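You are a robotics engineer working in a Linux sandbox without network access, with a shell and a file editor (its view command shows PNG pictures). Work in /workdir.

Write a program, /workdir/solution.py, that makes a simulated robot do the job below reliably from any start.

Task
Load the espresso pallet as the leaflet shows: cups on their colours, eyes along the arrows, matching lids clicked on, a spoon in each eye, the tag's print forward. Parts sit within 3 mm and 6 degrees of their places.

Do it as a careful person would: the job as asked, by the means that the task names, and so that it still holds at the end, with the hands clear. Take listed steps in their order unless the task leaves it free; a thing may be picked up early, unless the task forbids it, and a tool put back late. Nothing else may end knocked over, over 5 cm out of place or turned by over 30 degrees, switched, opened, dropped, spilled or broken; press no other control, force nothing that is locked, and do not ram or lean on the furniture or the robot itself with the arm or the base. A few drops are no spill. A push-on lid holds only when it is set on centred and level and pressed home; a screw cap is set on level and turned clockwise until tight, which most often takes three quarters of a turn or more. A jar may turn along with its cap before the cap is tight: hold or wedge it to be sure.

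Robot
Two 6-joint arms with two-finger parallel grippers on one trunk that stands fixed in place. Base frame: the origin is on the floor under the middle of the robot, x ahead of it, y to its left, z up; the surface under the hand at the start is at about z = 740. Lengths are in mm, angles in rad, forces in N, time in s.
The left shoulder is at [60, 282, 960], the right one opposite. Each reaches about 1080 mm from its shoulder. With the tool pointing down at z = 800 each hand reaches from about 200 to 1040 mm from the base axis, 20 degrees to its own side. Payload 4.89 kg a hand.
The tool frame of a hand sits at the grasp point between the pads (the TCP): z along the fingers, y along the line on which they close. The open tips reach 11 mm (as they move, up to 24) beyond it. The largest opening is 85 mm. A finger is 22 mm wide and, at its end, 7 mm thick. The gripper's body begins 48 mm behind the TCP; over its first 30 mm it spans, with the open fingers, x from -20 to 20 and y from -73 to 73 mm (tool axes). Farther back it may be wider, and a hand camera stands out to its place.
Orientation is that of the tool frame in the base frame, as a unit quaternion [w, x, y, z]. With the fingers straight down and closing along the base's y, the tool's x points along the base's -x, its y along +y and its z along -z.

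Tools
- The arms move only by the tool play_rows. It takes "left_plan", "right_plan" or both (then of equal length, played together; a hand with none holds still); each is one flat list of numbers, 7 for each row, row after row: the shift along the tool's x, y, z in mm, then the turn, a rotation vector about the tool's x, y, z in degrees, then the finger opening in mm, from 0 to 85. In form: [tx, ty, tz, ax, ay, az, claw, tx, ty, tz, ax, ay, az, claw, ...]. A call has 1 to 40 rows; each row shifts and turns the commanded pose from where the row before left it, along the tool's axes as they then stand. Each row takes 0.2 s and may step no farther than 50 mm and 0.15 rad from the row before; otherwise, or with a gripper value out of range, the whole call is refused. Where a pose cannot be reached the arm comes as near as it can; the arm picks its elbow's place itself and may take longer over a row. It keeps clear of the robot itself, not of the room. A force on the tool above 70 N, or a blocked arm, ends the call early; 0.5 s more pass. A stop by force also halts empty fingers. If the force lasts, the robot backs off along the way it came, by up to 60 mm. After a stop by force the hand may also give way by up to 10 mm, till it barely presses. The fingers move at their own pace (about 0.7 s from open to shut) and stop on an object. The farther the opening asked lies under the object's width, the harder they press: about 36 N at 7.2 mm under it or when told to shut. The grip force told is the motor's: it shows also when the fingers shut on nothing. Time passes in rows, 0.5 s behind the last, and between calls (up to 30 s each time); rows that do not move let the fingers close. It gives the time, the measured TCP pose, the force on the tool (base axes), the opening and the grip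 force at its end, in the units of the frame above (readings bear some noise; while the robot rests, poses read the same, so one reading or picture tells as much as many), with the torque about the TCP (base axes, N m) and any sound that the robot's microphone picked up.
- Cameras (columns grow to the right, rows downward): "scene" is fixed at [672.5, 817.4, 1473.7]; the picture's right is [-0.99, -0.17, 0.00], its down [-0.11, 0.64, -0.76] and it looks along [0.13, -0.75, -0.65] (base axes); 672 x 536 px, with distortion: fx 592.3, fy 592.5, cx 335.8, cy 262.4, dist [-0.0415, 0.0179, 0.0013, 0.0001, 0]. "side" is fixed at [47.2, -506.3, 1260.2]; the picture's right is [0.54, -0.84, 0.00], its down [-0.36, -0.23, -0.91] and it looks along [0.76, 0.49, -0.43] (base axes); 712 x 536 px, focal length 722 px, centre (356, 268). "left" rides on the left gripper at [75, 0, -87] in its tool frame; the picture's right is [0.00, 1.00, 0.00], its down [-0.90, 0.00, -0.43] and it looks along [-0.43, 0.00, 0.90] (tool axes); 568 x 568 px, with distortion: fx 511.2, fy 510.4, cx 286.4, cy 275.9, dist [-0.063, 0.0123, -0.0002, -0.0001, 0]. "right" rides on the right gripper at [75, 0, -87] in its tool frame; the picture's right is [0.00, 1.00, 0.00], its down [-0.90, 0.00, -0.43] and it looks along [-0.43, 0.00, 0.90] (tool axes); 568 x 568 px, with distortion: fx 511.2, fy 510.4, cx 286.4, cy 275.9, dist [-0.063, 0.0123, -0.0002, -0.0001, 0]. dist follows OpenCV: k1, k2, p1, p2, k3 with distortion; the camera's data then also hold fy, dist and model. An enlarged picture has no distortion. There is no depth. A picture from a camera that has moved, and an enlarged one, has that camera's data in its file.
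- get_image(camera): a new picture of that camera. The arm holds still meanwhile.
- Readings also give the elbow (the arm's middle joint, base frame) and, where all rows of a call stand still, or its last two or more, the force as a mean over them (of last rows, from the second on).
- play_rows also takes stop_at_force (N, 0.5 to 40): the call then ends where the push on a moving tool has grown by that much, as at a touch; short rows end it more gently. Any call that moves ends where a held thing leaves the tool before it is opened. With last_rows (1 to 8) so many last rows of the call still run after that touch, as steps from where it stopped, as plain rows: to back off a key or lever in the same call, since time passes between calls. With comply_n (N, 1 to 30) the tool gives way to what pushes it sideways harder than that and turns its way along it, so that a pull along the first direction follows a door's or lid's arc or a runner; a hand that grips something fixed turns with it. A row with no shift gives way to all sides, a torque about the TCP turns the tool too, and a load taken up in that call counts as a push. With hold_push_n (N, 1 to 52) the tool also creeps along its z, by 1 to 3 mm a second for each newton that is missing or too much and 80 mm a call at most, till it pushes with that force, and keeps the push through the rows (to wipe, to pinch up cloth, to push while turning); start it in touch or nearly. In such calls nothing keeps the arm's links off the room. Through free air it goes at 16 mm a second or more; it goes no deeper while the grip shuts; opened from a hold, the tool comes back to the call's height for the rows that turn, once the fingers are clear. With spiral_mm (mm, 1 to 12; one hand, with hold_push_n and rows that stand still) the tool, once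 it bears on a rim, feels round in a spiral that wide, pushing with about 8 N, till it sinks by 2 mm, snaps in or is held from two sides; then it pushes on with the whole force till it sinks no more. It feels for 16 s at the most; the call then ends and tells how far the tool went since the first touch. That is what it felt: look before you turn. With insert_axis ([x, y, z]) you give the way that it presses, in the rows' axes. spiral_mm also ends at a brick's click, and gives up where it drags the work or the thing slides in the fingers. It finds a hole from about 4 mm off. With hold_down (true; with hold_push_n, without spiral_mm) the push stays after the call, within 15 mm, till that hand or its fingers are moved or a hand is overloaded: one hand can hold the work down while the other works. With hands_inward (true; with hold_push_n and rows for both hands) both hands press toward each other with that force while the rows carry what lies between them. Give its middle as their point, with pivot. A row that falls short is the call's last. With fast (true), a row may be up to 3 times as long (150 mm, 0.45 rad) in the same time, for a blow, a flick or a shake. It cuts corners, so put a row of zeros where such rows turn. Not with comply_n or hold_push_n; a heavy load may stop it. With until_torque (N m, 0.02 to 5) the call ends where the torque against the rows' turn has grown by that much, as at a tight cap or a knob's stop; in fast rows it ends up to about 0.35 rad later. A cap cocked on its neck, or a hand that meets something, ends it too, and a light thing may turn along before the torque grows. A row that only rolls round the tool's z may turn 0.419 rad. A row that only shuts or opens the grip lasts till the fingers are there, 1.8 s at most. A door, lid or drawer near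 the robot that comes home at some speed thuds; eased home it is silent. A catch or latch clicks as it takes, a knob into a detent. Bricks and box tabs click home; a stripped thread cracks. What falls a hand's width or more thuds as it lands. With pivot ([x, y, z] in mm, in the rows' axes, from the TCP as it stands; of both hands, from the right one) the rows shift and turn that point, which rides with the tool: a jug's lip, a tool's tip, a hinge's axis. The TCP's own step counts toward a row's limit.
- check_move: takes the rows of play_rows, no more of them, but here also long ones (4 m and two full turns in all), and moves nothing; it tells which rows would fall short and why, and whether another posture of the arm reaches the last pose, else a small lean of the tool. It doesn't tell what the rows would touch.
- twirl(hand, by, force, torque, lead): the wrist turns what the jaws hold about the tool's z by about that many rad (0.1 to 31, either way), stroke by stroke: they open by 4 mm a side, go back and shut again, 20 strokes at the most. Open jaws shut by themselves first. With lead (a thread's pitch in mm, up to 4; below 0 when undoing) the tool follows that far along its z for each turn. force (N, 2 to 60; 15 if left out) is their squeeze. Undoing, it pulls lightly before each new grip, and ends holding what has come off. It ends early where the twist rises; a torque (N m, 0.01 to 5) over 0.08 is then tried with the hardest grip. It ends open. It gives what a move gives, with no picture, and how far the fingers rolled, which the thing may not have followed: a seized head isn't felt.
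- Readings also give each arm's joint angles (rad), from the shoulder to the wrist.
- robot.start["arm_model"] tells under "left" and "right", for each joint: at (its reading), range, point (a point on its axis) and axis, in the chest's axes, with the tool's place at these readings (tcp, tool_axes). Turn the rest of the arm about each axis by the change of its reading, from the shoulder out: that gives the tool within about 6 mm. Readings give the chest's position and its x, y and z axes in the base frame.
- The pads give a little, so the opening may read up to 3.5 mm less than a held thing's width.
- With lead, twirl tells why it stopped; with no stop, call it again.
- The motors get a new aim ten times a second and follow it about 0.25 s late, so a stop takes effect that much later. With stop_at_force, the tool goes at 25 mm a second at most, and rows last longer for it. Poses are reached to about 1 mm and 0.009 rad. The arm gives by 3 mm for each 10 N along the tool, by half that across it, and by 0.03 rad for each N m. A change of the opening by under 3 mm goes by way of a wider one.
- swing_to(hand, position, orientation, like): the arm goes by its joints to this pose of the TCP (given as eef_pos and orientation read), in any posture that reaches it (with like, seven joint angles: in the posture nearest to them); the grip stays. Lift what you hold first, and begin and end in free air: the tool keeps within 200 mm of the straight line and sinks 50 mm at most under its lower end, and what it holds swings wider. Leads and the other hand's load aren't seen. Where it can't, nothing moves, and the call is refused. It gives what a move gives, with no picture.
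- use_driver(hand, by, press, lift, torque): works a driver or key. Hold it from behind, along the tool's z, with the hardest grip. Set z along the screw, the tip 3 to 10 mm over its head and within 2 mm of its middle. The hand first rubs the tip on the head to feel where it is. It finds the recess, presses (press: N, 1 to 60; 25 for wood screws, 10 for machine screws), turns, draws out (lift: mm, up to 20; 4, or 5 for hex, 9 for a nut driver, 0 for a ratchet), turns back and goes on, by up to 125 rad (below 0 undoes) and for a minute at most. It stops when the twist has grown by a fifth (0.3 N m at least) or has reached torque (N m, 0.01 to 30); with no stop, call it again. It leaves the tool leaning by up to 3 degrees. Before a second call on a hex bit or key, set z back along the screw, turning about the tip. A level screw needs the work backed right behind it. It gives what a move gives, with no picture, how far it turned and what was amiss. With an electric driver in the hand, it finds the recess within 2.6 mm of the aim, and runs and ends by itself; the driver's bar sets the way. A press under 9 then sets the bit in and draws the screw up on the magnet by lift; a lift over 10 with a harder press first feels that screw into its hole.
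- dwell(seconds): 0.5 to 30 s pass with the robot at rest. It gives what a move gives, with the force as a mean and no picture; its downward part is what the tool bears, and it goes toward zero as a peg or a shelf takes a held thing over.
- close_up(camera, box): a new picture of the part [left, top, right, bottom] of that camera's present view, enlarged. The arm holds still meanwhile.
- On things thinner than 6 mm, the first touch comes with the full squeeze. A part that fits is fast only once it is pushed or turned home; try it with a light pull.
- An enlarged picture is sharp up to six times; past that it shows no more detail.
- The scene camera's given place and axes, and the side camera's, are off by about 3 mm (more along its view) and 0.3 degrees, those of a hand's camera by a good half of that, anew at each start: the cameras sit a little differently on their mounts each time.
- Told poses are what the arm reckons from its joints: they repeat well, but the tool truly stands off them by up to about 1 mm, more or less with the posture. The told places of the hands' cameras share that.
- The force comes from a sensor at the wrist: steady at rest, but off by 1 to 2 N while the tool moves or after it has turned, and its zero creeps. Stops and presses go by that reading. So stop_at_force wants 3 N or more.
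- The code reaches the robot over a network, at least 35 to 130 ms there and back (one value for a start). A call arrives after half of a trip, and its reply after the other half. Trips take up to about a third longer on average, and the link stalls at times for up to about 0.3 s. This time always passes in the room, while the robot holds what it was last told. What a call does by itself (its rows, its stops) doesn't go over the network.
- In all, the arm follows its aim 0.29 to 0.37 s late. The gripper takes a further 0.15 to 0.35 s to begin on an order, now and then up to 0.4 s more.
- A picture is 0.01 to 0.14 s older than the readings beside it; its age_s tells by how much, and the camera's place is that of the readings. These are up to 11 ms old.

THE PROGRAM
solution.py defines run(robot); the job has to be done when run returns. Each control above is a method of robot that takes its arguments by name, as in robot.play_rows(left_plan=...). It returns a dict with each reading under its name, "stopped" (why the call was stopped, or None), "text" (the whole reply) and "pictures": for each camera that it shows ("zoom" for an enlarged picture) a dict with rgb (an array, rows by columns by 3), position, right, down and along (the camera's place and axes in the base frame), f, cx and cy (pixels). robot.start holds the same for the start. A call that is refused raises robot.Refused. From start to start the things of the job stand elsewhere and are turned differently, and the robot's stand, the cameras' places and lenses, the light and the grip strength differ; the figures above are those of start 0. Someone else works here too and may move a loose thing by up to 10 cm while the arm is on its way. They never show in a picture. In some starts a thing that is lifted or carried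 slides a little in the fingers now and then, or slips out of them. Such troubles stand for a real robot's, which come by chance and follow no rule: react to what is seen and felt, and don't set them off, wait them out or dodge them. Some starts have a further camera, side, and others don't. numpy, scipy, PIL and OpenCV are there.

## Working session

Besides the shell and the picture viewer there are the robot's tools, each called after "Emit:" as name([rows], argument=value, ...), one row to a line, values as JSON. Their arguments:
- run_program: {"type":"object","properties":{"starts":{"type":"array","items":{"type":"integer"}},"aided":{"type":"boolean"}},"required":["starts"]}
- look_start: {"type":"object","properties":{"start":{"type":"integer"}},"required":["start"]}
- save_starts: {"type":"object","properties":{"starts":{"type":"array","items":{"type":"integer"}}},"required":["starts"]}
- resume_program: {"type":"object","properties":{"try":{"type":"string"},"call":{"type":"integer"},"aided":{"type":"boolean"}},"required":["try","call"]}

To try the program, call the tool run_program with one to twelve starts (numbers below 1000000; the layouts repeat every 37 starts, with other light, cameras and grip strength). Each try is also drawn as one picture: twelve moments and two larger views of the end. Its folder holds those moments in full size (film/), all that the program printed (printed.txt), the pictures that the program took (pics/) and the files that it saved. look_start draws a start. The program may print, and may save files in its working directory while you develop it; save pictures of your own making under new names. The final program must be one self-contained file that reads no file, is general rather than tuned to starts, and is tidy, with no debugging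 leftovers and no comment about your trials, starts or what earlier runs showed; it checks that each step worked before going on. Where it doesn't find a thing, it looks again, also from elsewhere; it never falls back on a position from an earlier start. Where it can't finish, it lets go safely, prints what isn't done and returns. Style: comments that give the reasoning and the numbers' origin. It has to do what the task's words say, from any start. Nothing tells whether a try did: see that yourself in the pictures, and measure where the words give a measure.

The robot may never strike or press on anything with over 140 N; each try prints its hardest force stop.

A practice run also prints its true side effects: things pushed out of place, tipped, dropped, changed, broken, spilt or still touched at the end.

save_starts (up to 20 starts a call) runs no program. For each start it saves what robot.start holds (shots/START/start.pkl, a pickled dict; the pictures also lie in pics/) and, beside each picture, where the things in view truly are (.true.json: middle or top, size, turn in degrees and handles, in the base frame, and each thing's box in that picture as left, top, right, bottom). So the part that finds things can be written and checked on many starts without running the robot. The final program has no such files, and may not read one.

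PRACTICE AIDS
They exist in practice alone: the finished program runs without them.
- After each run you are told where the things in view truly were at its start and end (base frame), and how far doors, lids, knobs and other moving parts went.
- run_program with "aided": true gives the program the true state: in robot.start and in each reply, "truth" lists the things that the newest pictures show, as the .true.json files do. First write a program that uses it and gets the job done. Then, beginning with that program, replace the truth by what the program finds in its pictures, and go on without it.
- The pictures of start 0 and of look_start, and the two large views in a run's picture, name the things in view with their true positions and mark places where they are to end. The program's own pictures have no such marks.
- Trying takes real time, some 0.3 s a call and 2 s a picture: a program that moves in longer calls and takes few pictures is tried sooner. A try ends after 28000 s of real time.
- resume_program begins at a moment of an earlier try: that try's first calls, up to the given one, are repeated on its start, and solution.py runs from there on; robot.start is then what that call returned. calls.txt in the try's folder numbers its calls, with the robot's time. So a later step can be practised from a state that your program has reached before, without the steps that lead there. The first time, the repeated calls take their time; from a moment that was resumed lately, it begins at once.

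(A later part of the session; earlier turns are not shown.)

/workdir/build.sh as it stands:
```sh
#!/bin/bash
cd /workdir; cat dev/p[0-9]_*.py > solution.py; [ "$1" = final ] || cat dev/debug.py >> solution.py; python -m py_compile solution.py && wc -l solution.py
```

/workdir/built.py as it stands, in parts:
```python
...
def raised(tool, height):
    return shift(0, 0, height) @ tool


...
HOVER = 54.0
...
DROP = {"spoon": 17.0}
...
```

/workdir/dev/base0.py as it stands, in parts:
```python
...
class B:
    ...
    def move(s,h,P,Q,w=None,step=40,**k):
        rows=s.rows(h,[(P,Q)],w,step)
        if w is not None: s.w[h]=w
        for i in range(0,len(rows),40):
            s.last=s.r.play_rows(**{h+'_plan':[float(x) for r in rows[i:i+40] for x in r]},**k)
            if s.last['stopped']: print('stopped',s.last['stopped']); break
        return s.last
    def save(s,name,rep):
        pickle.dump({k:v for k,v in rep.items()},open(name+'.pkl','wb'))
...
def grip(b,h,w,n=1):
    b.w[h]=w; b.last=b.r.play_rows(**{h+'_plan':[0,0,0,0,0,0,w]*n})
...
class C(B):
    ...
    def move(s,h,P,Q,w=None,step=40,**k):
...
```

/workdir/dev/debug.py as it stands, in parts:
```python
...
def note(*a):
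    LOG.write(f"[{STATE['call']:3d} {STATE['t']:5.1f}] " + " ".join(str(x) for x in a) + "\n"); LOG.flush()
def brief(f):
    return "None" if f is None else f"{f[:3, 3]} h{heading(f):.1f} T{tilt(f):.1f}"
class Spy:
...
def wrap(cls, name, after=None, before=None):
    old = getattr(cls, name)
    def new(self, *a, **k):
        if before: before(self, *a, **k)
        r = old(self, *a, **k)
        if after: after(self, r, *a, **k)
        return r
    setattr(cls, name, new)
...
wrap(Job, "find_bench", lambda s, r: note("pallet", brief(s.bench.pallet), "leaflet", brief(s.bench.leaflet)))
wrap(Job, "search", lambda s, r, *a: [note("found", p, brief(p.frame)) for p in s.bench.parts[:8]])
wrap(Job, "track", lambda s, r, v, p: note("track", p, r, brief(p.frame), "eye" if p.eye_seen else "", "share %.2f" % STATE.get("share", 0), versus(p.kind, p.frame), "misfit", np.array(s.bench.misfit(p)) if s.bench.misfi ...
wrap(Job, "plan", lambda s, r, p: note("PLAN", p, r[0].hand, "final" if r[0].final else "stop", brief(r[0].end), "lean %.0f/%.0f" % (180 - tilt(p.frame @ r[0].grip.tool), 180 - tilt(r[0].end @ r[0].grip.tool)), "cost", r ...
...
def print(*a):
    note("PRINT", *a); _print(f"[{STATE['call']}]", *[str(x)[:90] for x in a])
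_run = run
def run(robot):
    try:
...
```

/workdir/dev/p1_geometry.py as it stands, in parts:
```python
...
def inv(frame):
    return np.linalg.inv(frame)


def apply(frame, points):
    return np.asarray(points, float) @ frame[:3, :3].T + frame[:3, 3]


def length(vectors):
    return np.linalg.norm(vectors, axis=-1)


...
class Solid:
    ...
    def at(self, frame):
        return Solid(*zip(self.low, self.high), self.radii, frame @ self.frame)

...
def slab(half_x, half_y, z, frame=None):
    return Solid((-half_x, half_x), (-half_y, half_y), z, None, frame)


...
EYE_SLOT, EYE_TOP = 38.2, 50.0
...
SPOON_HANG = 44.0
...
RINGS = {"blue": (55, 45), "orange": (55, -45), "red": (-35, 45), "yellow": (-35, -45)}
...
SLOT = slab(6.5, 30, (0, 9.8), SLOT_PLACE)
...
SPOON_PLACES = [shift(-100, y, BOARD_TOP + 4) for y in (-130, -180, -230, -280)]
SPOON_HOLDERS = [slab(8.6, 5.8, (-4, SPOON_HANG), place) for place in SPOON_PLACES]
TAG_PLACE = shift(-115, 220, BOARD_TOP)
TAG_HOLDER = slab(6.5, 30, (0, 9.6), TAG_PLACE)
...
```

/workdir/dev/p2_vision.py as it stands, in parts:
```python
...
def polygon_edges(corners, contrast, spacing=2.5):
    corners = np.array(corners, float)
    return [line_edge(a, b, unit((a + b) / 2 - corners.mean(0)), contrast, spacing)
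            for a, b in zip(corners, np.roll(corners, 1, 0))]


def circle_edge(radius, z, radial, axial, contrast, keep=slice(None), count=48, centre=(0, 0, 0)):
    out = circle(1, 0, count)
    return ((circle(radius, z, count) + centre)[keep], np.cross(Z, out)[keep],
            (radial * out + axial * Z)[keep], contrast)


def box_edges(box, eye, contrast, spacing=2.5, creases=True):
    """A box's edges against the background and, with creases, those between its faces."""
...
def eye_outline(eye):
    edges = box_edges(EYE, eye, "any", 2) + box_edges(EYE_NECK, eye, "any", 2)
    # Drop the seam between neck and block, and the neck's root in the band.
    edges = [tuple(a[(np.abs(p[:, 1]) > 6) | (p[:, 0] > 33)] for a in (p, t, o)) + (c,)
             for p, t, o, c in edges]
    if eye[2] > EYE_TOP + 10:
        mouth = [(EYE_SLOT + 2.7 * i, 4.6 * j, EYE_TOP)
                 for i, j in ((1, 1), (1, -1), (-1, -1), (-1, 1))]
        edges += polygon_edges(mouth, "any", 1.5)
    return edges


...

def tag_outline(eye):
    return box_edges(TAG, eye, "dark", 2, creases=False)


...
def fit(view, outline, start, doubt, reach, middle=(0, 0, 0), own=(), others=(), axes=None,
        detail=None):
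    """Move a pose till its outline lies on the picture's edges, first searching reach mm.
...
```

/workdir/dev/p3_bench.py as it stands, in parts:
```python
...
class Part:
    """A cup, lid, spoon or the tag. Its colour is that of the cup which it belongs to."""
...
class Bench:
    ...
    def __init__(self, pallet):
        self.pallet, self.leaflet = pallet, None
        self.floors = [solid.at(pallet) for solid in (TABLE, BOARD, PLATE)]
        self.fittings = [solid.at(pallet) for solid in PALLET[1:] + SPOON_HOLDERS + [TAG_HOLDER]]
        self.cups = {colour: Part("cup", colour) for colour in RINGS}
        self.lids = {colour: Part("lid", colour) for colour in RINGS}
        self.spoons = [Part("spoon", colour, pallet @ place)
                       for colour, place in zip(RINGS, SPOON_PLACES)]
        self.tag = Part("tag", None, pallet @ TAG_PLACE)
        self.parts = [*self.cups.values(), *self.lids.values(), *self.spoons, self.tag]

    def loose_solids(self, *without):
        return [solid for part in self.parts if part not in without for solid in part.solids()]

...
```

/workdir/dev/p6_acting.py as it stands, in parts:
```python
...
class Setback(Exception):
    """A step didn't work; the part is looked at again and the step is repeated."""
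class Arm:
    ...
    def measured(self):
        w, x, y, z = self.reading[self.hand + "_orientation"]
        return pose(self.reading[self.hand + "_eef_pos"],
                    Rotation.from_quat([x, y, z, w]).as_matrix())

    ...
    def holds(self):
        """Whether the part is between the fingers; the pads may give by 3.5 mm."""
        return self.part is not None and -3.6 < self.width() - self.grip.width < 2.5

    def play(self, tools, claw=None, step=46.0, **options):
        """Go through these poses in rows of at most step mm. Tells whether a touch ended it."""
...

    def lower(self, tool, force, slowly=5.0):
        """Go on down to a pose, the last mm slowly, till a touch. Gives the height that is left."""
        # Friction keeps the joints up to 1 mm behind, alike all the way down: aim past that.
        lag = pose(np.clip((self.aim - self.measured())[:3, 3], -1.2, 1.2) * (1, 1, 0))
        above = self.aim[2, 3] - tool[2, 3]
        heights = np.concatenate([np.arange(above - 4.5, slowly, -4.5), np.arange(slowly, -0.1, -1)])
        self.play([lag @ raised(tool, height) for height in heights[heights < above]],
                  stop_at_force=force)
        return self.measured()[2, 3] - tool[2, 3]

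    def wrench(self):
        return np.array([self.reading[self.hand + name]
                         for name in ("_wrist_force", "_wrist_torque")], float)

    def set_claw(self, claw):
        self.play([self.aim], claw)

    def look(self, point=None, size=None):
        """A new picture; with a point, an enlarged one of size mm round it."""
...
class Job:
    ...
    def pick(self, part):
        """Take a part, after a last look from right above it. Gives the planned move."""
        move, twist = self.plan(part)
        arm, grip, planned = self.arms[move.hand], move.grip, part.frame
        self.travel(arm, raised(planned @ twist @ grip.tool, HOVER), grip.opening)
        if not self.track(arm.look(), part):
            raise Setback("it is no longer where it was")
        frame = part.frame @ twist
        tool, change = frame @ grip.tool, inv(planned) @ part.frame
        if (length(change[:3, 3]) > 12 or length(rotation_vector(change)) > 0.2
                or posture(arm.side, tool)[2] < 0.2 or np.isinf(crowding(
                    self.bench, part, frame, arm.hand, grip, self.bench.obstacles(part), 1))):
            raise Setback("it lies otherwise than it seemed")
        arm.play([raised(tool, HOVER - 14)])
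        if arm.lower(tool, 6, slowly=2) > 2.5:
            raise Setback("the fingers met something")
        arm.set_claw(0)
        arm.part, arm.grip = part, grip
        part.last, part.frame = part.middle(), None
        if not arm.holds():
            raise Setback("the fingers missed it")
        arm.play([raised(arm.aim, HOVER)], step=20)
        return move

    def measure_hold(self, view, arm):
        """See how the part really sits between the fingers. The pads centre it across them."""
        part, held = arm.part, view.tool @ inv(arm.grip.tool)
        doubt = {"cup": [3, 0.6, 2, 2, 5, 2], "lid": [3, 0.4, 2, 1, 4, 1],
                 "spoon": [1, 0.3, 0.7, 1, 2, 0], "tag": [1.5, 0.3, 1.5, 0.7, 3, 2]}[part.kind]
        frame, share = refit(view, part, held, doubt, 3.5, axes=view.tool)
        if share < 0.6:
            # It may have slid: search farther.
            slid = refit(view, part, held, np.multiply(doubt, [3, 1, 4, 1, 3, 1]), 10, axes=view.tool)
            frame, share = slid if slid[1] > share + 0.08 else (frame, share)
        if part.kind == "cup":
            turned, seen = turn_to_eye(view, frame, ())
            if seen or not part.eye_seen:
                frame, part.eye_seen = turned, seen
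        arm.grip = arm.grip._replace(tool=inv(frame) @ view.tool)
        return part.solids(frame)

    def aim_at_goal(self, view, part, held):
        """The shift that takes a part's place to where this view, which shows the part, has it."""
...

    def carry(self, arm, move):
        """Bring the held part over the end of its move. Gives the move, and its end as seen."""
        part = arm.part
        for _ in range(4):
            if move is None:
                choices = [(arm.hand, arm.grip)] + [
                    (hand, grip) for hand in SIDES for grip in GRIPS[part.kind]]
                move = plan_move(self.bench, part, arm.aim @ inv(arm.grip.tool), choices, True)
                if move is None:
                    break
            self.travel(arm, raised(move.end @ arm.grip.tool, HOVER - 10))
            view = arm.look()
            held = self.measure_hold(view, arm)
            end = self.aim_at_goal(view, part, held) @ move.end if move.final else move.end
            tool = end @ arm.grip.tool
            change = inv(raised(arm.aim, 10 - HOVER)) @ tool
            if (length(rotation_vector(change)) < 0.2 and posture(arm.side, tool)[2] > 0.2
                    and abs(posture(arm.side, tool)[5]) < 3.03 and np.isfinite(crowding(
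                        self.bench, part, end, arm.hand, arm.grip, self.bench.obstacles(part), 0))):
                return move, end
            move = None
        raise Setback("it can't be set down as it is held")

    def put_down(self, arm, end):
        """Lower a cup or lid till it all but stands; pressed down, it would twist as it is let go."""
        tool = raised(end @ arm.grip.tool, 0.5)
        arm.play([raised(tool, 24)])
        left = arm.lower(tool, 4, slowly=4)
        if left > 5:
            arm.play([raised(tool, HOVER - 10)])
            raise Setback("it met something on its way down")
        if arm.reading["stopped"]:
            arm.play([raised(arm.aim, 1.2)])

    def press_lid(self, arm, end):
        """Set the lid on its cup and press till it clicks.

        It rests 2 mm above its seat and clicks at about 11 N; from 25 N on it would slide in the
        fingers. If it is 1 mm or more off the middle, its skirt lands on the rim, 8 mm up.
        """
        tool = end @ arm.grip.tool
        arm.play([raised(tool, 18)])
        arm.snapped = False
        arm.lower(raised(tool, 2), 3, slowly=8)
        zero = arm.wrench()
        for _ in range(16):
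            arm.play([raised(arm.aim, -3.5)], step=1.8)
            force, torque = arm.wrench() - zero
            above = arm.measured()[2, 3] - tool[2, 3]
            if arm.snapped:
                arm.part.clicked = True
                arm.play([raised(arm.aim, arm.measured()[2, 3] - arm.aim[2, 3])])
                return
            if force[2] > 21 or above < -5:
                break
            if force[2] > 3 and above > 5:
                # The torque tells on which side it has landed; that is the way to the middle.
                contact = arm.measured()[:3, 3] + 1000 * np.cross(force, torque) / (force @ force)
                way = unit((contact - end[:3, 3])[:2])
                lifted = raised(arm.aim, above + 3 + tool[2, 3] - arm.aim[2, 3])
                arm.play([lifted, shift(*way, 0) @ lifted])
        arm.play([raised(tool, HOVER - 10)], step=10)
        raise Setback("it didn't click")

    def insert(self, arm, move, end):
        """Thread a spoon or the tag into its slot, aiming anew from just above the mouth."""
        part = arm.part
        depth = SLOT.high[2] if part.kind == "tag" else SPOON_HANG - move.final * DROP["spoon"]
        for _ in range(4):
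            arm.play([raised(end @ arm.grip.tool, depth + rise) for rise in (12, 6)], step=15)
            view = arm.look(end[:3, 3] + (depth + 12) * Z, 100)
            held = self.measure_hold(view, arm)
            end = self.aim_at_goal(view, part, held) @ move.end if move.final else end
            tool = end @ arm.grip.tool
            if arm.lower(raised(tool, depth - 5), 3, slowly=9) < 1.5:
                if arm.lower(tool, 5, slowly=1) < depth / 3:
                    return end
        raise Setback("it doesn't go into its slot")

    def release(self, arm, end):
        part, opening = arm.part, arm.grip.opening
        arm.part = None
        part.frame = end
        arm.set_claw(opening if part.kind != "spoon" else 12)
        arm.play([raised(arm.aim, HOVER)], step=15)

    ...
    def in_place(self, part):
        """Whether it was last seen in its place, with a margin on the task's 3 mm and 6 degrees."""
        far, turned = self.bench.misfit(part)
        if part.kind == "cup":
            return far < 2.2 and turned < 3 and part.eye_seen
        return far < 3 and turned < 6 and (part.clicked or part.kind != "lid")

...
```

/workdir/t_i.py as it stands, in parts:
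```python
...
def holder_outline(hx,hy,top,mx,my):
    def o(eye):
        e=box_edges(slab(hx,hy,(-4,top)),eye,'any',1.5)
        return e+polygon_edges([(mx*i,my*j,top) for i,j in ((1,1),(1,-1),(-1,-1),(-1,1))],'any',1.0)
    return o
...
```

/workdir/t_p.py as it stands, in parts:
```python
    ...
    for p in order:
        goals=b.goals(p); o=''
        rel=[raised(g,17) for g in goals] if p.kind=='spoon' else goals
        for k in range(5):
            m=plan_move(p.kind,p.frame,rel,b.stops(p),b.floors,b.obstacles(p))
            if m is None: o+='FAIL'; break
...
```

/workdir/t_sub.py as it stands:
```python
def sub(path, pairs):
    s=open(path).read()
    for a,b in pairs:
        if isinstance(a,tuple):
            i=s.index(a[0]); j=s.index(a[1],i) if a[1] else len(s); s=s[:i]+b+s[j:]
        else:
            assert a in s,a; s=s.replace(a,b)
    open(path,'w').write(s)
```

View /workdir/v/a.png

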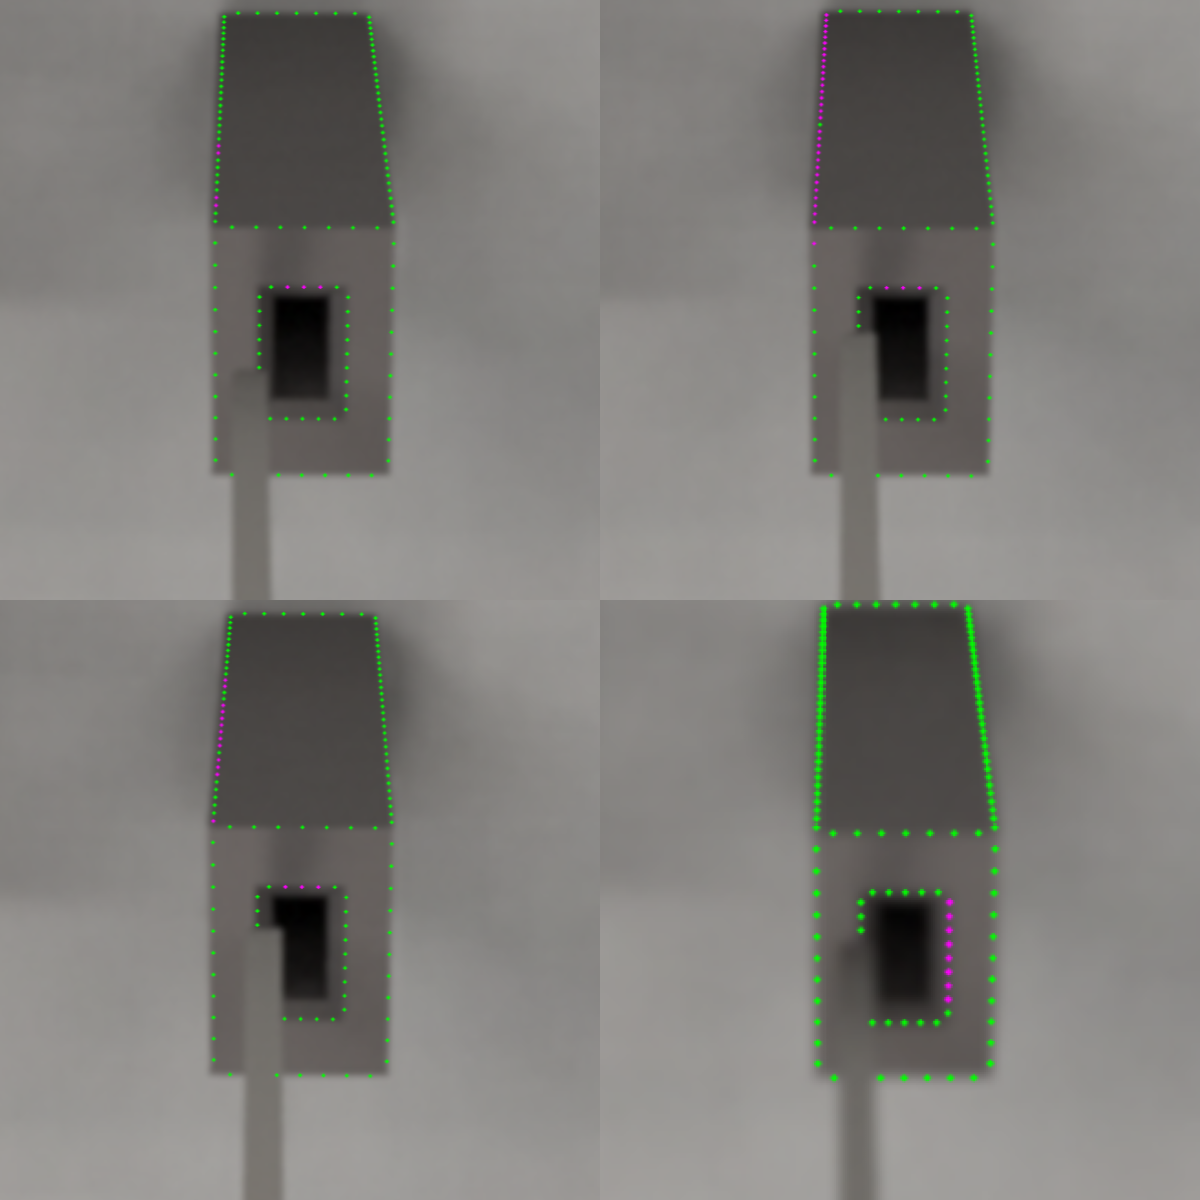

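```bash
cd /workdir; export OMP_NUM_THREADS=1 OPENBLAS_NUM_THREADS=1; cat > e1.py <<'E'
from t_sub import sub
sub('dev/p2_vision.py',[
('''def tag_outline(eye):''','''def holder_outline(eye):
    return box_edges(SPOON_HOLDER, eye, "any", 1.5) + rectangle_edges(4.55, 2.8, (0, 0, SPOON_HANG))


def tag_outline(eye):'''),
('''        mouth = [(EYE_SLOT + 2.7 * i, 4.6 * j, EYE_TOP)
                 for i, j in ((1, 1), (1, -1), (-1, -1), (-1, 1))]
        edges += polygon_edges(mouth, "any", 1.5)
''','''        edges += rectangle_edges(2.7, 4.6, (EYE_SLOT, 0, EYE_TOP))
'''),
('''def circle_edge(''','''def rectangle_edges(half_x, half_y, centre):
    corners = np.multiply([(1, 1, 0), (1, -1, 0), (-1, -1, 0), (-1, 1, 0)], (half_x, half_y, 0))
    return polygon_edges(corners + centre, "any", 1.5)


def circle_edge('''),
])
sub('dev/p1_geometry.py',[
('''SPOON_HOLDERS = [slab(8.6, 5.8, (-4, SPOON_HANG), place) for place in SPOON_PLACES]
''','''SPOON_HOLDER = slab(8.6, 5.8, (-4, SPOON_HANG))
SPOON_HOLDERS = [SPOON_HOLDER.at(place) for place in SPOON_PLACES]
''')])
sub('dev/p3_bench.py',[
('''        self.spoons = [Part("spoon", colour, pallet @ place)
                       for colour, place in zip(RINGS, SPOON_PLACES)]
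''','''        # The holders stand to the right, so the nearest two serve the cups on the left.
        self.spoons = [Part("spoon", colour, pallet @ place)
                       for colour, place in zip(("blue", "red", "orange", "yellow"), SPOON_PLACES)]
''')])
sub('dev/p6_acting.py',[
(('    def lower(self','    def wrench'),'''    def lag(self):
        """What to add to an aim: friction keeps the joints up to 3 mm behind, alike nearby."""
        return self.aim @ inv(self.measured())

    def reach(self, tool):
        """Go to a pose nearby, in free air, to within 0.3 mm."""
        for _ in range(3):
            self.play([self.lag() @ tool], step=15)
            if length(apply(inv(tool) @ self.measured(), 50 * Z) - 50 * Z) < 0.3:
                break

    def lower(self, tool, force, slowly=5.0):
        """Go on down to a pose, the last mm slowly, till a touch. Gives the height that is left."""
        above = self.measured()[2, 3] - tool[2, 3]
        heights = np.concatenate([np.arange(above - 4.5, slowly, -4.5), np.arange(slowly, -0.1, -1)])
        self.play([self.lag() @ raised(tool, height) for height in heights[heights < max(above, 0.5)]],
                  stop_at_force=force)
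        return self.measured()[2, 3] - tool[2, 3]

'''),
('''        arm.play([raised(tool, HOVER - 14)])
''','''        arm.play([arm.lag() @ raised(tool, HOVER - 14)])
'''),
('''        arm.play([raised(arm.aim, HOVER)], step=20)
        return move
''','''        arm.play([raised(arm.aim, HOVER)], step=20)
        if not arm.holds():
            part.frame = frame
            raise Setback("it slipped out as it was lifted")
        return move
'''),
('''"spoon": [1, 0.3, 0.7, 1, 2, 0]''','''"spoon": [0.6, 0.3, 0.3, 0.7, 0.7, 0]'''),
(('    def insert(self','    def release'),'''    def insert(self, arm, move, end):
        """Thread a spoon or the tag into its slot, aiming anew from just above the mouth."""
        part = arm.part
        depth = SLOT.high[2] if part.kind == "tag" else SPOON_HANG - move.final * DROP["spoon"]
        # A cup would tip under a push on its eye; the other slots are firm and may rub a little.
        force = 3 if part.kind == "spoon" and move.final else 7
        for _ in range(4):
            arm.play([arm.lag() @ raised(end @ arm.grip.tool, depth + rise) for rise in (12, 6)], step=15)
            view = arm.look(end[:3, 3] + (depth + 12) * Z, 100)
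            held = self.measure_hold(view, arm)
            end = self.aim_at(view, part, move, held)
            tool = end @ arm.grip.tool
            arm.reach(raised(tool, depth + 3))
            if arm.lower(raised(tool, depth - 5), force, slowly=9) < 1.5:
                if arm.lower(tool, force + 4, slowly=1) < depth / 3:
                    return end
        raise Setback("it doesn't go into its slot")

'''),
('''    def carry(self, arm, move):''','''    def aim_at(self, view, part, move, held):
        if move.final:
            return self.aim_at_goal(view, part, held) @ move.end
        if part.kind != "spoon":
            return move.end
        found, share, _ = fit(view, holder_outline, move.end, [1.5, 1.5, 0.5, 0, 0, 0.3], 2,
                              others=held + self.bench.loose_solids())
        return found if share > 0.5 else move.end

    def carry(self, arm, move):'''),
('''            end = self.aim_at_goal(view, part, held) @ move.end if move.final else move.end
''','''            end = self.aim_at(view, part, move, held)
'''),
('''        arm.play([raised(tool, 24)])''','''        arm.play([arm.lag() @ raised(tool, 24)])'''),
('''        arm.play([raised(tool, 18)])''','''        arm.play([arm.lag() @ raised(tool, 18)])'''),
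])
sub('dev/debug.py',[
('''wrap(Job, "search", lambda s, r, *a: [note("found", p, brief(p.frame)) for p in s.bench.parts[:8]])
''','''wrap(Job, "search", lambda s, r, *a: note("searched; missing", [str(p) for p in s.bench.parts if p.frame is None]))
'''),
('''_run = run
''','''_load = Job.load
def load(self, part):
    try:
        if part.kind in ("lid", "spoon") and not self.in_place(self.bench.cups[part.colour]): return
        _load(self, part)
    except Setback as why:
        print("FAILED", why)
        for arm in self.arms.values():
            if arm.part:
                arm.part = None; arm.set_claw(85)
Job.load = load
_run = run
'''),
])
E
python e1.py; ./build.sh; sed -i 's/m=plan_move(p.kind,p.frame,rel,b.stops(p),b.floors,b.obstacles(p))/m=plan_move(b,p,p.frame,[(h,g) for h in SIDES for g in GRIPS[p.kind]])/; /for c,sp in zip(RINGS,b.spoons)/d' t_p.py; sed -i 's/        goals=b.goals(p); o=/        p.eye_seen=True; goals=b.goals(p); o=/' t_p.py; time python t_p.py 0
```

```text
1780 solution.py
0 [815.  15.] l38l10 l30 l8 r8 l0 l0 r16 r0 l5 l5 r5 r0 l0 3.6
1 [865.  15.] l20 r20 r24 r16 l20 l10 l0 r0 r0l15 r15 r15 r0 l0 2.7
2 [815.  65.] l20 l10 r24 r16 l0 l0 l8 r8 l0 l0 r10 r0 l0 2.7
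3 [815. 115.] l0 l30 l0 l8 l0 l0 r16 r8 l0 l0 l10 r0 l0 2.8
4 [815.  15.] l10 l10 l8 r8 l10 l0 r16 r8 l5 l5 r5 r0 l0 2.6
5 [915. 115.] l10l20 l30 l16 r40 l0 l10 l16 r24 r0l15 l5 l30 r15 l0 2.9
6 [865.  15.] l20 r20 l16 r16 l0 l10 r8 r0 r0l15 r15 r15 r0 l0 2.6
7 [815. -35.] l10 r0 r8 r8 l0 l0 r8 r8 r15 r0 r0 r0 l0 2.5
8 [815.  15.] l10 l10 r16 r8 l20 l38l0 r8 r0 l5 l5 r5 r0 l0 3.3
9 [815.  65.] l0 l10 l0 r16 r38 l45 r8 r24 l0 l0 r10 r0 l0 3.2
10 [865. -35.] l10l20 r20 r24 r16 l0 r0 r24 r0 r25 r10 r10 r0 l0 3.0
11 [815.  15.] l10 l27l38 l8 r8 l20 l0 r0 r8 l5 l5 r5 r0 l0 5.2
12 [815. -35.] l27l45 l20 r8 r8 l0 l0 r8 r8 r15 r0 r0 r0 l0 5.6
13 [815.  15.] l10 l10 l8 r8 l30 l0 r0 r0 l5 l5 r5 r0 l0 2.7
14 [815. 115.] l0 l23l38l10 l0 l8 l0 l0 r16 r8 l0 l0 l10 r0 l0 5.6
15 [815. -35.] l10l10 r0 r8 r8 l0 l0 r0 r8 r15 r0 r0 r0 l0 3.1
16 [815. 115.] l0 l10 l0 r16 l30 l0 r16 r0 l0 l0 l10 r0 l0 2.9
17 [815.  65.] l0 l10 r24 r16 l0 l30l0 r32 l8 l0 l0 r10 r0 l0 2.8
18 [815. 115.] l0 l10 r32 l8 l0 l0 l8 r8 l0 l0 l10 r0 l0 2.4
19 [815.  15.] l10 l45 r16 r8 l0 l0 r8 r8 l5 l5 r5 r0 l0 2.7
20 [915. -85.] l38 l30r38 r24 r16 l20 r38 r8 r0 FAIL r15 r20 r0 l10 2.9
21 [815. -85.] l20 l30r10 r8 r0 l38 r30 r8 r0 r10 r0 r0 r0 l0 2.9
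22 [815.  15.] l10 l10 r16 r8 l0 l0 r0 r8 l5 l5 r5 r0 l0 2.1
23 [865.  65.] l27l45 l20 l8 r24 l0 l0 l8 r8 l5 l5 r20 r5 l0 4.2
24 [865.  65.] l20l10 l20 r32 r24 l0 l0 l8 r8 l5 l5 r20 r5 l0 2.9
25 [815.  65.] l0 l20 r24 r16 l0 l0 r8 r24 l0 l0 r10 r0 l0 2.3
26 [865. -35.] l20 l20l30 r24 r16 l10 r0 r8 r0 r25 r10 r10 r0 l0 2.5
27 [815. 115.] l0 l10 r32 l8 l0 l0 r16 r0 l0 l0 l10 r0 l0 2.2
28 [815.  15.] l10 r10 l8 r8 l0 l0 r8 r8 l5 l5 r5 r0 l0 2.2
29 [865. -35.] l30l20 r10 r24 r16 l0 l10 r8 r0 r25 r10 r10 r0 l0 2.4
30 [815.  15.] l10 l20 l8 r8 l38l0 l0 r0 r0 l5 l5 r5 r0 l0 2.7
31 [815. -85.] l20 r0 r16 r0 l10 l20 r0 r0 r10 r0 r0 r0 l0 2.2
32 [815.  15.] l10 l10 r16 r8 l0 l0 r0 r0 l5 l5 r5 r0 l0 2.1
33 [815. 115.] l0 l10 l0 r16 l0 l0 r16 r8 l0 l0 l10 r0 l0 2.1
34 [815.  15.] l38l10 l10 l8 r8 l0 l0 r16 r0 l5 l5 r5 r0 l0 2.3
35 [865. -85.] r20 l45 r16 r24 l20 l20 r8 r8 r20 r5 r10 r0 l0 2.4
36 [815.  15.] l10 l20 r16 r8 l0 l30 r16 r0 l5 l5 r5 r0 l0 2.4
real	1m48.120s
user	1m45.972s
sys	0m1.882s
```

Emit:
run_program(starts=[37,38,40,42,44,45,48,54], aided=true)

```text
start 37: the program ran to its end; ended at 590 s after 281 calls; force stops 0; side effects: none; picture: runs/010_start37/film.png
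truly, at the start (base frame, mm): espresso cup middle [797.0, 398.0, 771.0], turned -79.0 degrees; tasting spoon middle [715.0, -115.0, 787.0], turned -90.0 degrees; espresso cup middle [597.0, 159.0, 754.0], turned 127.0 degrees; tasting spoon middle [715.0, -165.0, 787.0], turned -90.0 degrees; espresso cup middle [988.0, 308.0, 771.0], turned 163.0 degrees; tasting spoon middle [715.0, -215.0, 787.0], turned -90.0 degrees; espresso cup middle [884.0, 241.0, 779.0], turned 136.0 degrees; tasting spoon middle [715.0, -265.0, 787.0], turned -90.0 degrees; batch tag middle [700.0, 235.0, 766.0], turned -90.0 degrees; espresso lid middle [635.0, -303.0, 751.0], turned 93.0 degrees; espresso lid middle [891.0, -281.0, 755.0], turned -3.0 degrees; espresso lid middle [1019.0, -282.0, 747.0], turned -57.0 degrees; espresso lid middle [649.0, -43.0, 753.0], turned 170.0 degrees
truly, at the end (base frame, mm): espresso cup middle [872.0, 68.0, 799.0], turned 88.0 degrees; tasting spoon middle [873.0, 98.0, 809.0], turned 88.0 degrees; espresso cup middle [847.0, -190.0, 768.0], turned -101.0 degrees; tasting spoon middle [781.0, 97.0, 809.0], turned 88.0 degrees; espresso cup middle [781.0, 67.0, 799.0], turned 89.0 degrees; tasting spoon middle [715.0, -215.0, 787.0], turned -90.0 degrees; espresso cup middle [781.0, -38.0, 799.0], turned -90.0 degrees; tasting spoon middle [781.0, -67.0, 809.0], turned -91.0 degrees; batch tag middle [721.0, 14.0, 786.0], turned -90.0 degrees; espresso lid middle [872.0, 60.0, 829.0], turned -178.0 degrees; espresso lid middle [891.0, -281.0, 755.0], turned -3.0 degrees; espresso lid middle [781.0, 59.0, 829.0], turned -28.0 degrees; espresso lid middle [781.0, -29.0, 829.0], turned -175.0 degrees
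[49] orange cup: it can't be set down as it is held
[58] orange cup: it can't be set down as it is held
[67] orange cup: it can't be set down as it is held
[76] orange cup: it can't be set down as it is held
[85] orange cup: it can't be set down as it is held
[94] orange cup: it can't be set down as it is held
[103] orange cup: it can't be set down as it is held
[104] FAILED the orange cup isn't in its place
calls 281 t 590.2 cpu 135

start 38: the program ran to its end; ended at 512 s after 276 calls; force stops 0; side effects: none; picture: runs/010_start38/film.png
truly, at the start (base frame, mm): espresso cup middle [679.0, 255.0, 771.0], turned -32.0 degrees; tasting spoon middle [765.0, -115.0, 787.0], turned -90.0 degrees; espresso cup middle [985.0, 281.0, 779.0], turned 62.0 degrees; tasting spoon middle [765.0, -165.0, 787.0], turned -90.0 degrees; espresso cup middle [808.0, 270.0, 779.0], turned 37.0 degrees; tasting spoon middle [765.0, -215.0, 787.0], turned -90.0 degrees; espresso cup middle [679.0, 59.0, 771.0], turned -156.0 degrees; tasting spoon middle [765.0, -265.0, 787.0], turned -90.0 degrees; batch tag middle [750.0, 235.0, 766.0], turned -90.0 degrees; espresso lid middle [864.0, -369.0, 747.0], turned 151.0 degrees; espresso lid middle [848.0, -199.0, 755.0], turned 16.0 degrees; espresso lid middle [657.0, -137.0, 747.0], turned 109.0 degrees; espresso lid middle [684.0, -257.0, 751.0], turned 122.0 degrees; espresso pallet middle [865.0, 15.0, 765.0], turned -90.0 degrees; cup set board middle [850.0, 15.0, 768.0], turned -90.0 degrees
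truly, at the end (base frame, mm): espresso cup middle [920.0, 69.0, 799.0], turned 89.0 degrees; tasting spoon middle [921.0, 98.0, 809.0], turned 91.0 degrees; espresso cup middle [921.0, -38.0, 799.0], turned -90.0 degrees; tasting spoon middle [832.0, 98.0, 809.0], turned 88.0 degrees; espresso cup middle [832.0, 68.0, 799.0], turned 89.0 degrees; tasting spoon middle [921.0, -67.0, 809.0], turned -89.0 degrees; espresso cup middle [830.0, -38.0, 799.0], turned -91.0 degrees; tasting spoon middle [829.0, -67.0, 809.0], turned -92.0 degrees; batch tag middle [771.0, 15.0, 786.0], turned -90.0 degrees; espresso lid middle [920.0, 60.0, 829.0], turned -164.0 degrees; espresso lid middle [921.0, -30.0, 829.0], turned -74.0 degrees; espresso lid middle [832.0, 60.0, 829.0], turned 124.0 degrees; espresso lid middle [830.0, -30.0, 829.0], turned 136.0 degrees
calls 276 t 512.1 cpu 27

start 40: the program crashed; ended at 8 s after 3 calls; force stops 0; side effects: none; picture: runs/010_start40/film.png
truly, at the start (base frame, mm): espresso cup middle [754.0, 282.0, 779.0], turned 1.0 degrees; tasting spoon middle [715.0, -15.0, 787.0], turned -90.0 degrees; espresso cup middle [836.0, 476.0, 771.0], turned 140.0 degrees; tasting spoon middle [715.0, -65.0, 787.0], turned -90.0 degrees; espresso cup middle [715.0, 505.0, 765.0], turned 112.0 degrees; tasting spoon middle [715.0, -115.0, 787.0], turned -90.0 degrees; espresso cup middle [618.0, 318.0, 771.0], turned -96.0 degrees; tasting spoon middle [715.0, -165.0, 787.0], turned -90.0 degrees; batch tag middle [700.0, 335.0, 766.0], turned -90.0 degrees; espresso lid middle [904.0, -227.0, 753.0], turned 168.0 degrees; espresso lid middle [646.0, -204.0, 752.0], turned 27.0 degrees; espresso lid middle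 [882.0, -39.0, 755.0], turned 21.0 degrees; espresso lid middle [649.0, -45.0, 753.0], turned 11.0 degrees; espresso pallet middle [815.0, 115.0, 765.0], turned -90.0 degrees; cup set board middle [800.0, 115.0, 768.0], turned -90.0 degrees
truly, at the end (base frame, mm): espresso cup middle [754.0, 282.0, 779.0], turned 1.0 degrees; tasting spoon middle [715.0, -15.0, 787.0], turned -90.0 degrees; espresso cup middle [836.0, 476.0, 771.0], turned 140.0 degrees; tasting spoon middle [715.0, -65.0, 787.0], turned -90.0 degrees; espresso cup middle [715.0, 505.0, 765.0], turned 112.0 degrees; tasting spoon middle [715.0, -115.0, 787.0], turned -90.0 degrees; espresso cup middle [618.0, 318.0, 771.0], turned -96.0 degrees; tasting spoon middle [715.0, -165.0, 787.0], turned -90.0 degrees; batch tag middle [700.0, 335.0, 766.0], turned -90.0 degrees; espresso lid middle [904.0, -227.0, 753.0], turned 168.0 degrees; espresso lid middle [646.0, -204.0, 752.0], turned 27.0 degrees; espresso lid middle [882.0, -39.0, 755.0], turned 21.0 degrees; espresso lid middle [649.0, -45.0, 753.0], turned 11.0 degrees
[1] Not done: stopped in row 12 (right hand): the arm was blocked; the commanded pose is now t
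calls 3 t 8.1 cpu 0
Traceback (most recent call last):
  File "solution.py", line 1776, in run
    _run(Spy(robot))
    ~~~~^^^^^^^^^^^^
  File "solution.py", line 1691, in run
    job.travel(arm, arm.rest)
    ~~~~~~~~~~^^^^^^^^^^^^^^^
  File "solution.py", line 1353, in travel
    arm.play(way, claw)
    ~~~~~~~~^^^^^^^^^^^
  File "solution.py", line 1278, in play
    raise Setback(why)
<run_path>.Setback: stopped in row 5 (right hand): the arm was blocked; the commanded pose is now the measured one

start 42: the program crashed; ended at 8 s after 3 calls; force stops 0; side effects: none; picture: runs/010_start42/film.png
truly, at the start (base frame, mm): espresso cup middle [726.0, 283.0, 771.0], turned 161.0 degrees; tasting spoon middle [815.0, -15.0, 787.0], turned -90.0 degrees; espresso cup middle [945.0, 307.0, 779.0], turned 26.0 degrees; tasting spoon middle [815.0, -65.0, 787.0], turned -90.0 degrees; espresso cup middle [952.0, 420.0, 779.0], turned -78.0 degrees; tasting spoon middle [815.0, -115.0, 787.0], turned -90.0 degrees; espresso cup middle [728.0, 129.0, 771.0], turned -154.0 degrees; tasting spoon middle [815.0, -165.0, 787.0], turned -90.0 degrees; batch tag middle [800.0, 335.0, 766.0], turned -90.0 degrees; espresso lid middle [906.0, -151.0, 755.0], turned -156.0 degrees; espresso lid middle [725.0, -136.0, 747.0], turned -165.0 degrees; espresso lid middle [1006.0, -196.0, 755.0], turned -49.0 degrees; espresso lid middle [750.0, -240.0, 751.0], turned 47.0 degrees
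truly, at the end (base frame, mm): espresso cup middle [726.0, 283.0, 771.0], turned 161.0 degrees; tasting spoon middle [815.0, -15.0, 787.0], turned -90.0 degrees; espresso cup middle [945.0, 307.0, 779.0], turned 26.0 degrees; tasting spoon middle [815.0, -65.0, 787.0], turned -90.0 degrees; espresso cup middle [952.0, 420.0, 779.0], turned -78.0 degrees; tasting spoon middle [815.0, -115.0, 787.0], turned -90.0 degrees; espresso cup middle [728.0, 129.0, 771.0], turned -154.0 degrees; tasting spoon middle [815.0, -165.0, 787.0], turned -90.0 degrees; batch tag middle [800.0, 335.0, 766.0], turned -90.0 degrees; espresso lid middle [906.0, -151.0, 755.0], turned -156.0 degrees; espresso lid middle [725.0, -136.0, 747.0], turned -165.0 degrees; espresso lid middle [1006.0, -196.0, 755.0], turned -49.0 degrees; espresso lid middle [750.0, -240.0, 751.0], turned 47.0 degrees
[1] Not done: stopped in row 10 (right hand): the arm was blocked; the commanded pose is now t
calls 3 t 8.3 cpu 1
Traceback (most recent call last):
  File "solution.py", line 1776, in run
    _run(Spy(robot))
    ~~~~^^^^^^^^^^^^
  File "solution.py", line 1691, in run
    job.travel(arm, arm.rest)
    ~~~~~~~~~~^^^^^^^^^^^^^^^
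  File "solution.py", line 1353, in travel
    arm.play(way, claw)
    ~~~~~~~~^^^^^^^^^^^
  File "solution.py", line 1278, in play
    raise Setback(why)
<run_path>.Setback: stopped in row 5 (right hand): the arm was blocked (forearm on something outside); the commanded pose is now the measured one

start 44: the program ran to its end; ended at 476 s after 259 calls; force stops 0; side effects: none; picture: runs/010_start44/film.png
truly, at the start (base frame, mm): espresso cup middle [925.0, 226.0, 779.0], turned 18.0 degrees; tasting spoon middle [715.0, -165.0, 787.0], turned -90.0 degrees; espresso cup middle [682.0, 271.0, 779.0], turned -61.0 degrees; tasting spoon middle [715.0, -215.0, 787.0], turned -90.0 degrees; espresso cup middle [644.0, 28.0, 776.0], turned 35.0 degrees; tasting spoon middle [715.0, -265.0, 787.0], turned -90.0 degrees; espresso cup middle [803.0, 166.0, 779.0], turned 16.0 degrees; tasting spoon middle [715.0, -315.0, 787.0], turned -90.0 degrees; batch tag middle [700.0, 185.0, 766.0], turned -90.0 degrees; espresso lid middle [886.0, -229.0, 755.0], turned 81.0 degrees; espresso lid middle [648.0, -255.0, 753.0], turned -39.0 degrees; espresso lid middle [633.0, -98.0, 751.0], turned -147.0 degrees; espresso lid middle [793.0, -455.0, 747.0], turned 47.0 degrees; espresso pallet middle [815.0, -35.0, 765.0], turned -90.0 degrees; cup set board middle [800.0, -35.0, 768.0], turned -90.0 degrees
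truly, at the end (base frame, mm): espresso cup middle [871.0, 19.0, 799.0], turned 89.0 degrees; tasting spoon middle [870.0, 48.0, 809.0], turned 90.0 degrees; espresso cup middle [873.0, -89.0, 799.0], turned -87.0 degrees; tasting spoon middle [778.0, 48.0, 809.0], turned 92.0 degrees; espresso cup middle [780.0, 19.0, 799.0], turned 93.0 degrees; tasting spoon middle [874.0, -119.0, 809.0], turned -90.0 degrees; espresso cup middle [781.0, -90.0, 799.0], turned -88.0 degrees; tasting spoon middle [782.0, -120.0, 809.0], turned -91.0 degrees; batch tag middle [737.0, -34.0, 776.0], turned -90.0 degrees; espresso lid middle [870.0, 10.0, 829.0], turned 109.0 degrees; espresso lid middle [872.0, -80.0, 829.0], turned -125.0 degrees; espresso lid middle [780.0, 11.0, 829.0], turned -145.0 degrees; espresso lid middle [781.0, -81.0, 829.0], turned 79.0 degrees
[256] tag: it isn't where it was put
[257] tag: it isn't to be seen
[257] tag: it isn't to be seen
[257] tag: it isn't to be seen
[257] tag: it isn't to be seen
[257] tag: it isn't to be seen
[257] tag: it isn't to be seen
[257] FAILED the tag isn't in its place
calls 259 t 476.3 cpu 27

start 45: the program ran to its end; ended at 590 s after 309 calls; force stops 0; side effects: none; picture: runs/010_start45/film.png
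truly, at the start (base frame, mm): espresso cup middle [868.0, 206.0, 779.0], turned 29.0 degrees; tasting spoon middle [715.0, -115.0, 787.0], turned -90.0 degrees; espresso cup middle [633.0, 288.0, 771.0], turned -135.0 degrees; tasting spoon middle [715.0, -165.0, 787.0], turned -90.0 degrees; espresso cup middle [739.0, 398.0, 759.0], turned 13.0 degrees; tasting spoon middle [715.0, -215.0, 787.0], turned -90.0 degrees; espresso cup middle [1007.0, 334.0, 771.0], turned 29.0 degrees; tasting spoon middle [715.0, -265.0, 787.0], turned -90.0 degrees; batch tag middle [700.0, 235.0, 766.0], turned -90.0 degrees; espresso lid middle [654.0, -111.0, 754.0], turned -83.0 degrees; espresso lid middle [850.0, -398.0, 747.0], turned -7.0 degrees; espresso lid middle [924.0, -162.0, 755.0], turned -14.0 degrees; espresso lid middle [742.0, -387.0, 747.0], turned 77.0 degrees; espresso pallet middle [815.0, 15.0, 765.0], turned -90.0 degrees; cup set board middle [800.0, 15.0, 768.0], turned -90.0 degrees
truly, at the end (base frame, mm): espresso cup middle [872.0, 68.0, 799.0], turned 90.0 degrees; tasting spoon middle [872.0, 97.0, 809.0], turned 89.0 degrees; espresso cup middle [871.0, -39.0, 799.0], turned -89.0 degrees; tasting spoon middle [781.0, 98.0, 809.0], turned 90.0 degrees; espresso cup middle [780.0, 68.0, 799.0], turned 91.0 degrees; tasting spoon middle [872.0, -68.0, 809.0], turned -90.0 degrees; espresso cup middle [780.0, -39.0, 799.0], turned -89.0 degrees; tasting spoon middle [781.0, -69.0, 809.0], turned -89.0 degrees; batch tag middle [720.0, 14.0, 786.0], turned -90.0 degrees; espresso lid middle [872.0, 59.0, 829.0], turned 22.0 degrees; espresso lid middle [871.0, -30.0, 829.0], turned 40.0 degrees; espresso lid middle [781.0, 60.0, 829.0],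 turned 0.0 degrees; espresso lid middle [780.0, -31.0, 829.0], turned 108.0 degrees
[23] blue cup: stopped in row 3 (left hand): the held thing left the tool; the commanded pose i
calls 309 t 589.7 cpu 37

start 48: the program ran to its end; ended at 518 s after 277 calls; force stops 0; side effects: none; picture: runs/010_start48/film.png
truly, at the start (base frame, mm): espresso cup middle [825.0, 171.0, 779.0], turned -8.0 degrees; tasting spoon middle [715.0, -115.0, 787.0], turned -90.0 degrees; espresso cup middle [892.0, 406.0, 759.0], turned 163.0 degrees; tasting spoon middle [715.0, -165.0, 787.0], turned -90.0 degrees; espresso cup middle [675.0, 379.0, 771.0], turned 55.0 degrees; tasting spoon middle [715.0, -215.0, 787.0], turned -90.0 degrees; espresso cup middle [996.0, 308.0, 771.0], turned -114.0 degrees; tasting spoon middle [715.0, -265.0, 787.0], turned -90.0 degrees; batch tag middle [700.0, 235.0, 766.0], turned -90.0 degrees; espresso lid middle [604.0, -175.0, 747.0], turned 151.0 degrees; espresso lid middle [784.0, -394.0, 747.0], turned -15.0 degrees; espresso lid middle [929.0, -143.0, 755.0], turned -7.0 degrees; espresso lid middle [887.0, -303.0, 755.0], turned 93.0 degrees; espresso pallet middle [815.0, 15.0, 765.0], turned -90.0 degrees; cup set board middle [800.0, 15.0, 768.0], turned -90.0 degrees
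truly, at the end (base frame, mm): espresso cup middle [871.0, 69.0, 799.0], turned 88.0 degrees; tasting spoon middle [872.0, 99.0, 809.0], turned 89.0 degrees; espresso cup middle [871.0, -39.0, 799.0], turned -89.0 degrees; tasting spoon middle [782.0, 97.0, 809.0], turned 88.0 degrees; espresso cup middle [781.0, 68.0, 799.0], turned 89.0 degrees; tasting spoon middle [872.0, -69.0, 809.0], turned -88.0 degrees; espresso cup middle [781.0, -40.0, 799.0], turned -90.0 degrees; tasting spoon middle [781.0, -70.0, 809.0], turned -90.0 degrees; batch tag middle [720.0, 15.0, 786.0], turned -90.0 degrees; espresso lid middle [871.0, 61.0, 829.0], turned -166.0 degrees; espresso lid middle [871.0, -30.0, 829.0], turned 31.0 degrees; espresso lid middle [781.0, 59.0, 829.0], turned 7.0 degrees; espresso lid middle [781.0, -31.0, 829.0], turned 108.0 degrees
calls 277 t 518.2 cpu 29

start 54: the program ran to its end; ended at 470 s after 262 calls; force stops 0; side effects: none; picture: runs/010_start54/film.png
truly, at the start (base frame, mm): espresso cup middle [701.0, 471.0, 771.0], turned 166.0 degrees; tasting spoon middle [715.0, -65.0, 787.0], turned -90.0 degrees; espresso cup middle [830.0, 294.0, 779.0], turned -155.0 degrees; tasting spoon middle [715.0, -115.0, 787.0], turned -90.0 degrees; espresso cup middle [1059.0, 355.0, 771.0], turned 136.0 degrees; tasting spoon middle [715.0, -165.0, 787.0], turned -90.0 degrees; espresso cup middle [928.0, 267.0, 779.0], turned 5.0 degrees; tasting spoon middle [715.0, -215.0, 787.0], turned -90.0 degrees; batch tag middle [700.0, 285.0, 766.0], turned -90.0 degrees; espresso lid middle [834.0, -187.0, 755.0], turned -107.0 degrees; espresso lid middle [1069.0, -236.0, 747.0], turned 82.0 degrees; espresso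 lid middle [890.0, -100.0, 755.0], turned -90.0 degrees; espresso lid middle [644.0, 98.0, 752.0], turned 75.0 degrees; espresso pallet middle [815.0, 65.0, 765.0], turned -90.0 degrees; cup set board middle [800.0, 65.0, 768.0], turned -90.0 degrees
truly, at the end (base frame, mm): espresso cup middle [871.0, 119.0, 799.0], turned 91.0 degrees; tasting spoon middle [870.0, 148.0, 809.0], turned 89.0 degrees; espresso cup middle [870.0, 11.0, 799.0], turned -91.0 degrees; tasting spoon middle [781.0, 147.0, 809.0], turned 89.0 degrees; espresso cup middle [781.0, 119.0, 799.0], turned 90.0 degrees; tasting spoon middle [756.0, -81.0, 750.0], turned -137.0 degrees; espresso cup middle [781.0, 13.0, 799.0], turned -89.0 degrees; tasting spoon middle [781.0, -17.0, 809.0], turned -90.0 degrees; batch tag middle [720.0, 65.0, 786.0], turned -90.0 degrees; espresso lid middle [871.0, 110.0, 829.0], turned -105.0 degrees; espresso lid middle [870.0, 19.0, 829.0], turned 112.0 degrees; espresso lid middle [781.0, 110.0, 829.0], turned -90.0 degrees; espresso lid middle [781.0, 21.0, 829.0], turned 60.0 degrees
[97] red cup: it lies otherwise than it seemed
[192] red spoon: it slipped out as it was lifted
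[220] orange spoon: stopped in row 10 (right hand): the held thing left the tool; the commanded 
[221] orange spoon: it isn't to be seen
[221] orange spoon: it isn't to be seen
[221] orange spoon: it isn't to be seen
[221] orange spoon: it isn't to be seen
[221] orange spoon: it isn't to be seen
[221] orange spoon: it isn't to be seen
[221] FAILED the orange spoon isn't in its place
calls 262 t 469.9 cpu 31
```

```bash
cd /workdir; cat runs/010_start40/log.txt | head -8 | cut -c1-260; cat runs/010_start42/log.txt | head -8 | cut -c1-260; ls runs/010_start42/film runs/010_start42/pics; python - <<'E'
from PIL import Image
import glob
fs=sorted(glob.glob('runs/010_start42/film/*'))
ims=[Image.open(f).convert('RGB').resize((672,536)) for f in (fs[0],fs[-1])]+[Image.open(f).convert('RGB').resize((672,536)) for f in sorted(glob.glob('runs/010_start40/film/*'))[::len(fs)-1][:2]]
o=Image.new('RGB',(1344,1072))
for i,m in enumerate(ims): o.paste(m,(672*(i%2),536*(i//2)))
o.save('v/a.png')
E
```

```text
[  0   0.0] mounts [array([1.5, 1.1, 2.8]), array([ 1.4, -1.4, -3.7])]
[  1   3.8]    play r 14 claw 85.0  -> [ 482.3 -386.4 1042.4] Tq [ 0. 11. -1.] w 85.1 F [0.9 0.  0. ] stopped in row 12 (right hand): the arm was blocked; the commanded pose is now the measured one 
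[  1   3.8] PRINT Not done: stopped in row 12 (right hand): the arm was blocked; the commanded pose is now the measured one
[  2   6.6]    play l 10 claw 85.0  -> [ 430.6  449.7 1029.5] Tq [ 2. -2.  0.] w 85.1 F [-0.2 -0.1  0.7]  
[  3   8.1]    play r 7 claw 85.0  -> [ 472.8 -398.4 1041.1] Tq [-2.  7.  1.] w 85.1 F [0.5 0.1 0.3] stopped in row 5 (right hand): the arm was blocked; the commanded pose is now the measured one 
[  3   8.1] Traceback (most recent call last):
  File "solution.py", line 1776, in run
    _run(Spy(robot))
[  0   0.0] mounts [array([0.5, 1. , 0.5]), array([1.1, 0.1, 2.6])]
[  1   3.4]    play r 11 claw 85.0  -> [ 448.7 -411.9 1042.7] Tq [5. 1. 0.] w 85.1 F [ 0.  -0.3 -0.3] stopped in row 10 (right hand): the arm was blocked; the commanded pose is now the measured one 
[  1   3.4] PRINT Not done: stopped in row 10 (right hand): the arm was blocked; the commanded pose is now the measured one
[  2   6.1]    play l 10 claw 85.0  -> [ 430.1  449.5 1029.6] Tq [-4. -2.  0.] w 85.1 F [-0.1  0.3  0.3]  
[  3   8.3]    play r 6 claw 85.0  -> [ 439.2 -415.6 1037.5] Tq [4. 0. 0.] w 85.1 F [ 0.  -0.3 -0.1] stopped in row 5 (right hand): the arm was blocked (forearm on something outside); the commanded pose is now t 
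[  3   8.3] Traceback (most recent call last):
  File "solution.py", line 1776, in run
    _run(Spy(robot))
runs/010_start42/film:
00_0s.png
01_0s.png
02_0s.png
03_6s.png
04_6s.png
05_6s.png
06_6s.png
07_6s.png
08_6s.png
09_8s.png
10_8s.png
11_8s.png

runs/010_start42/pics:
000_left.json
000_left.png
000_right.json
000_right.png
000_scene.json
000_scene.png
000_side.json
000_side.png
```

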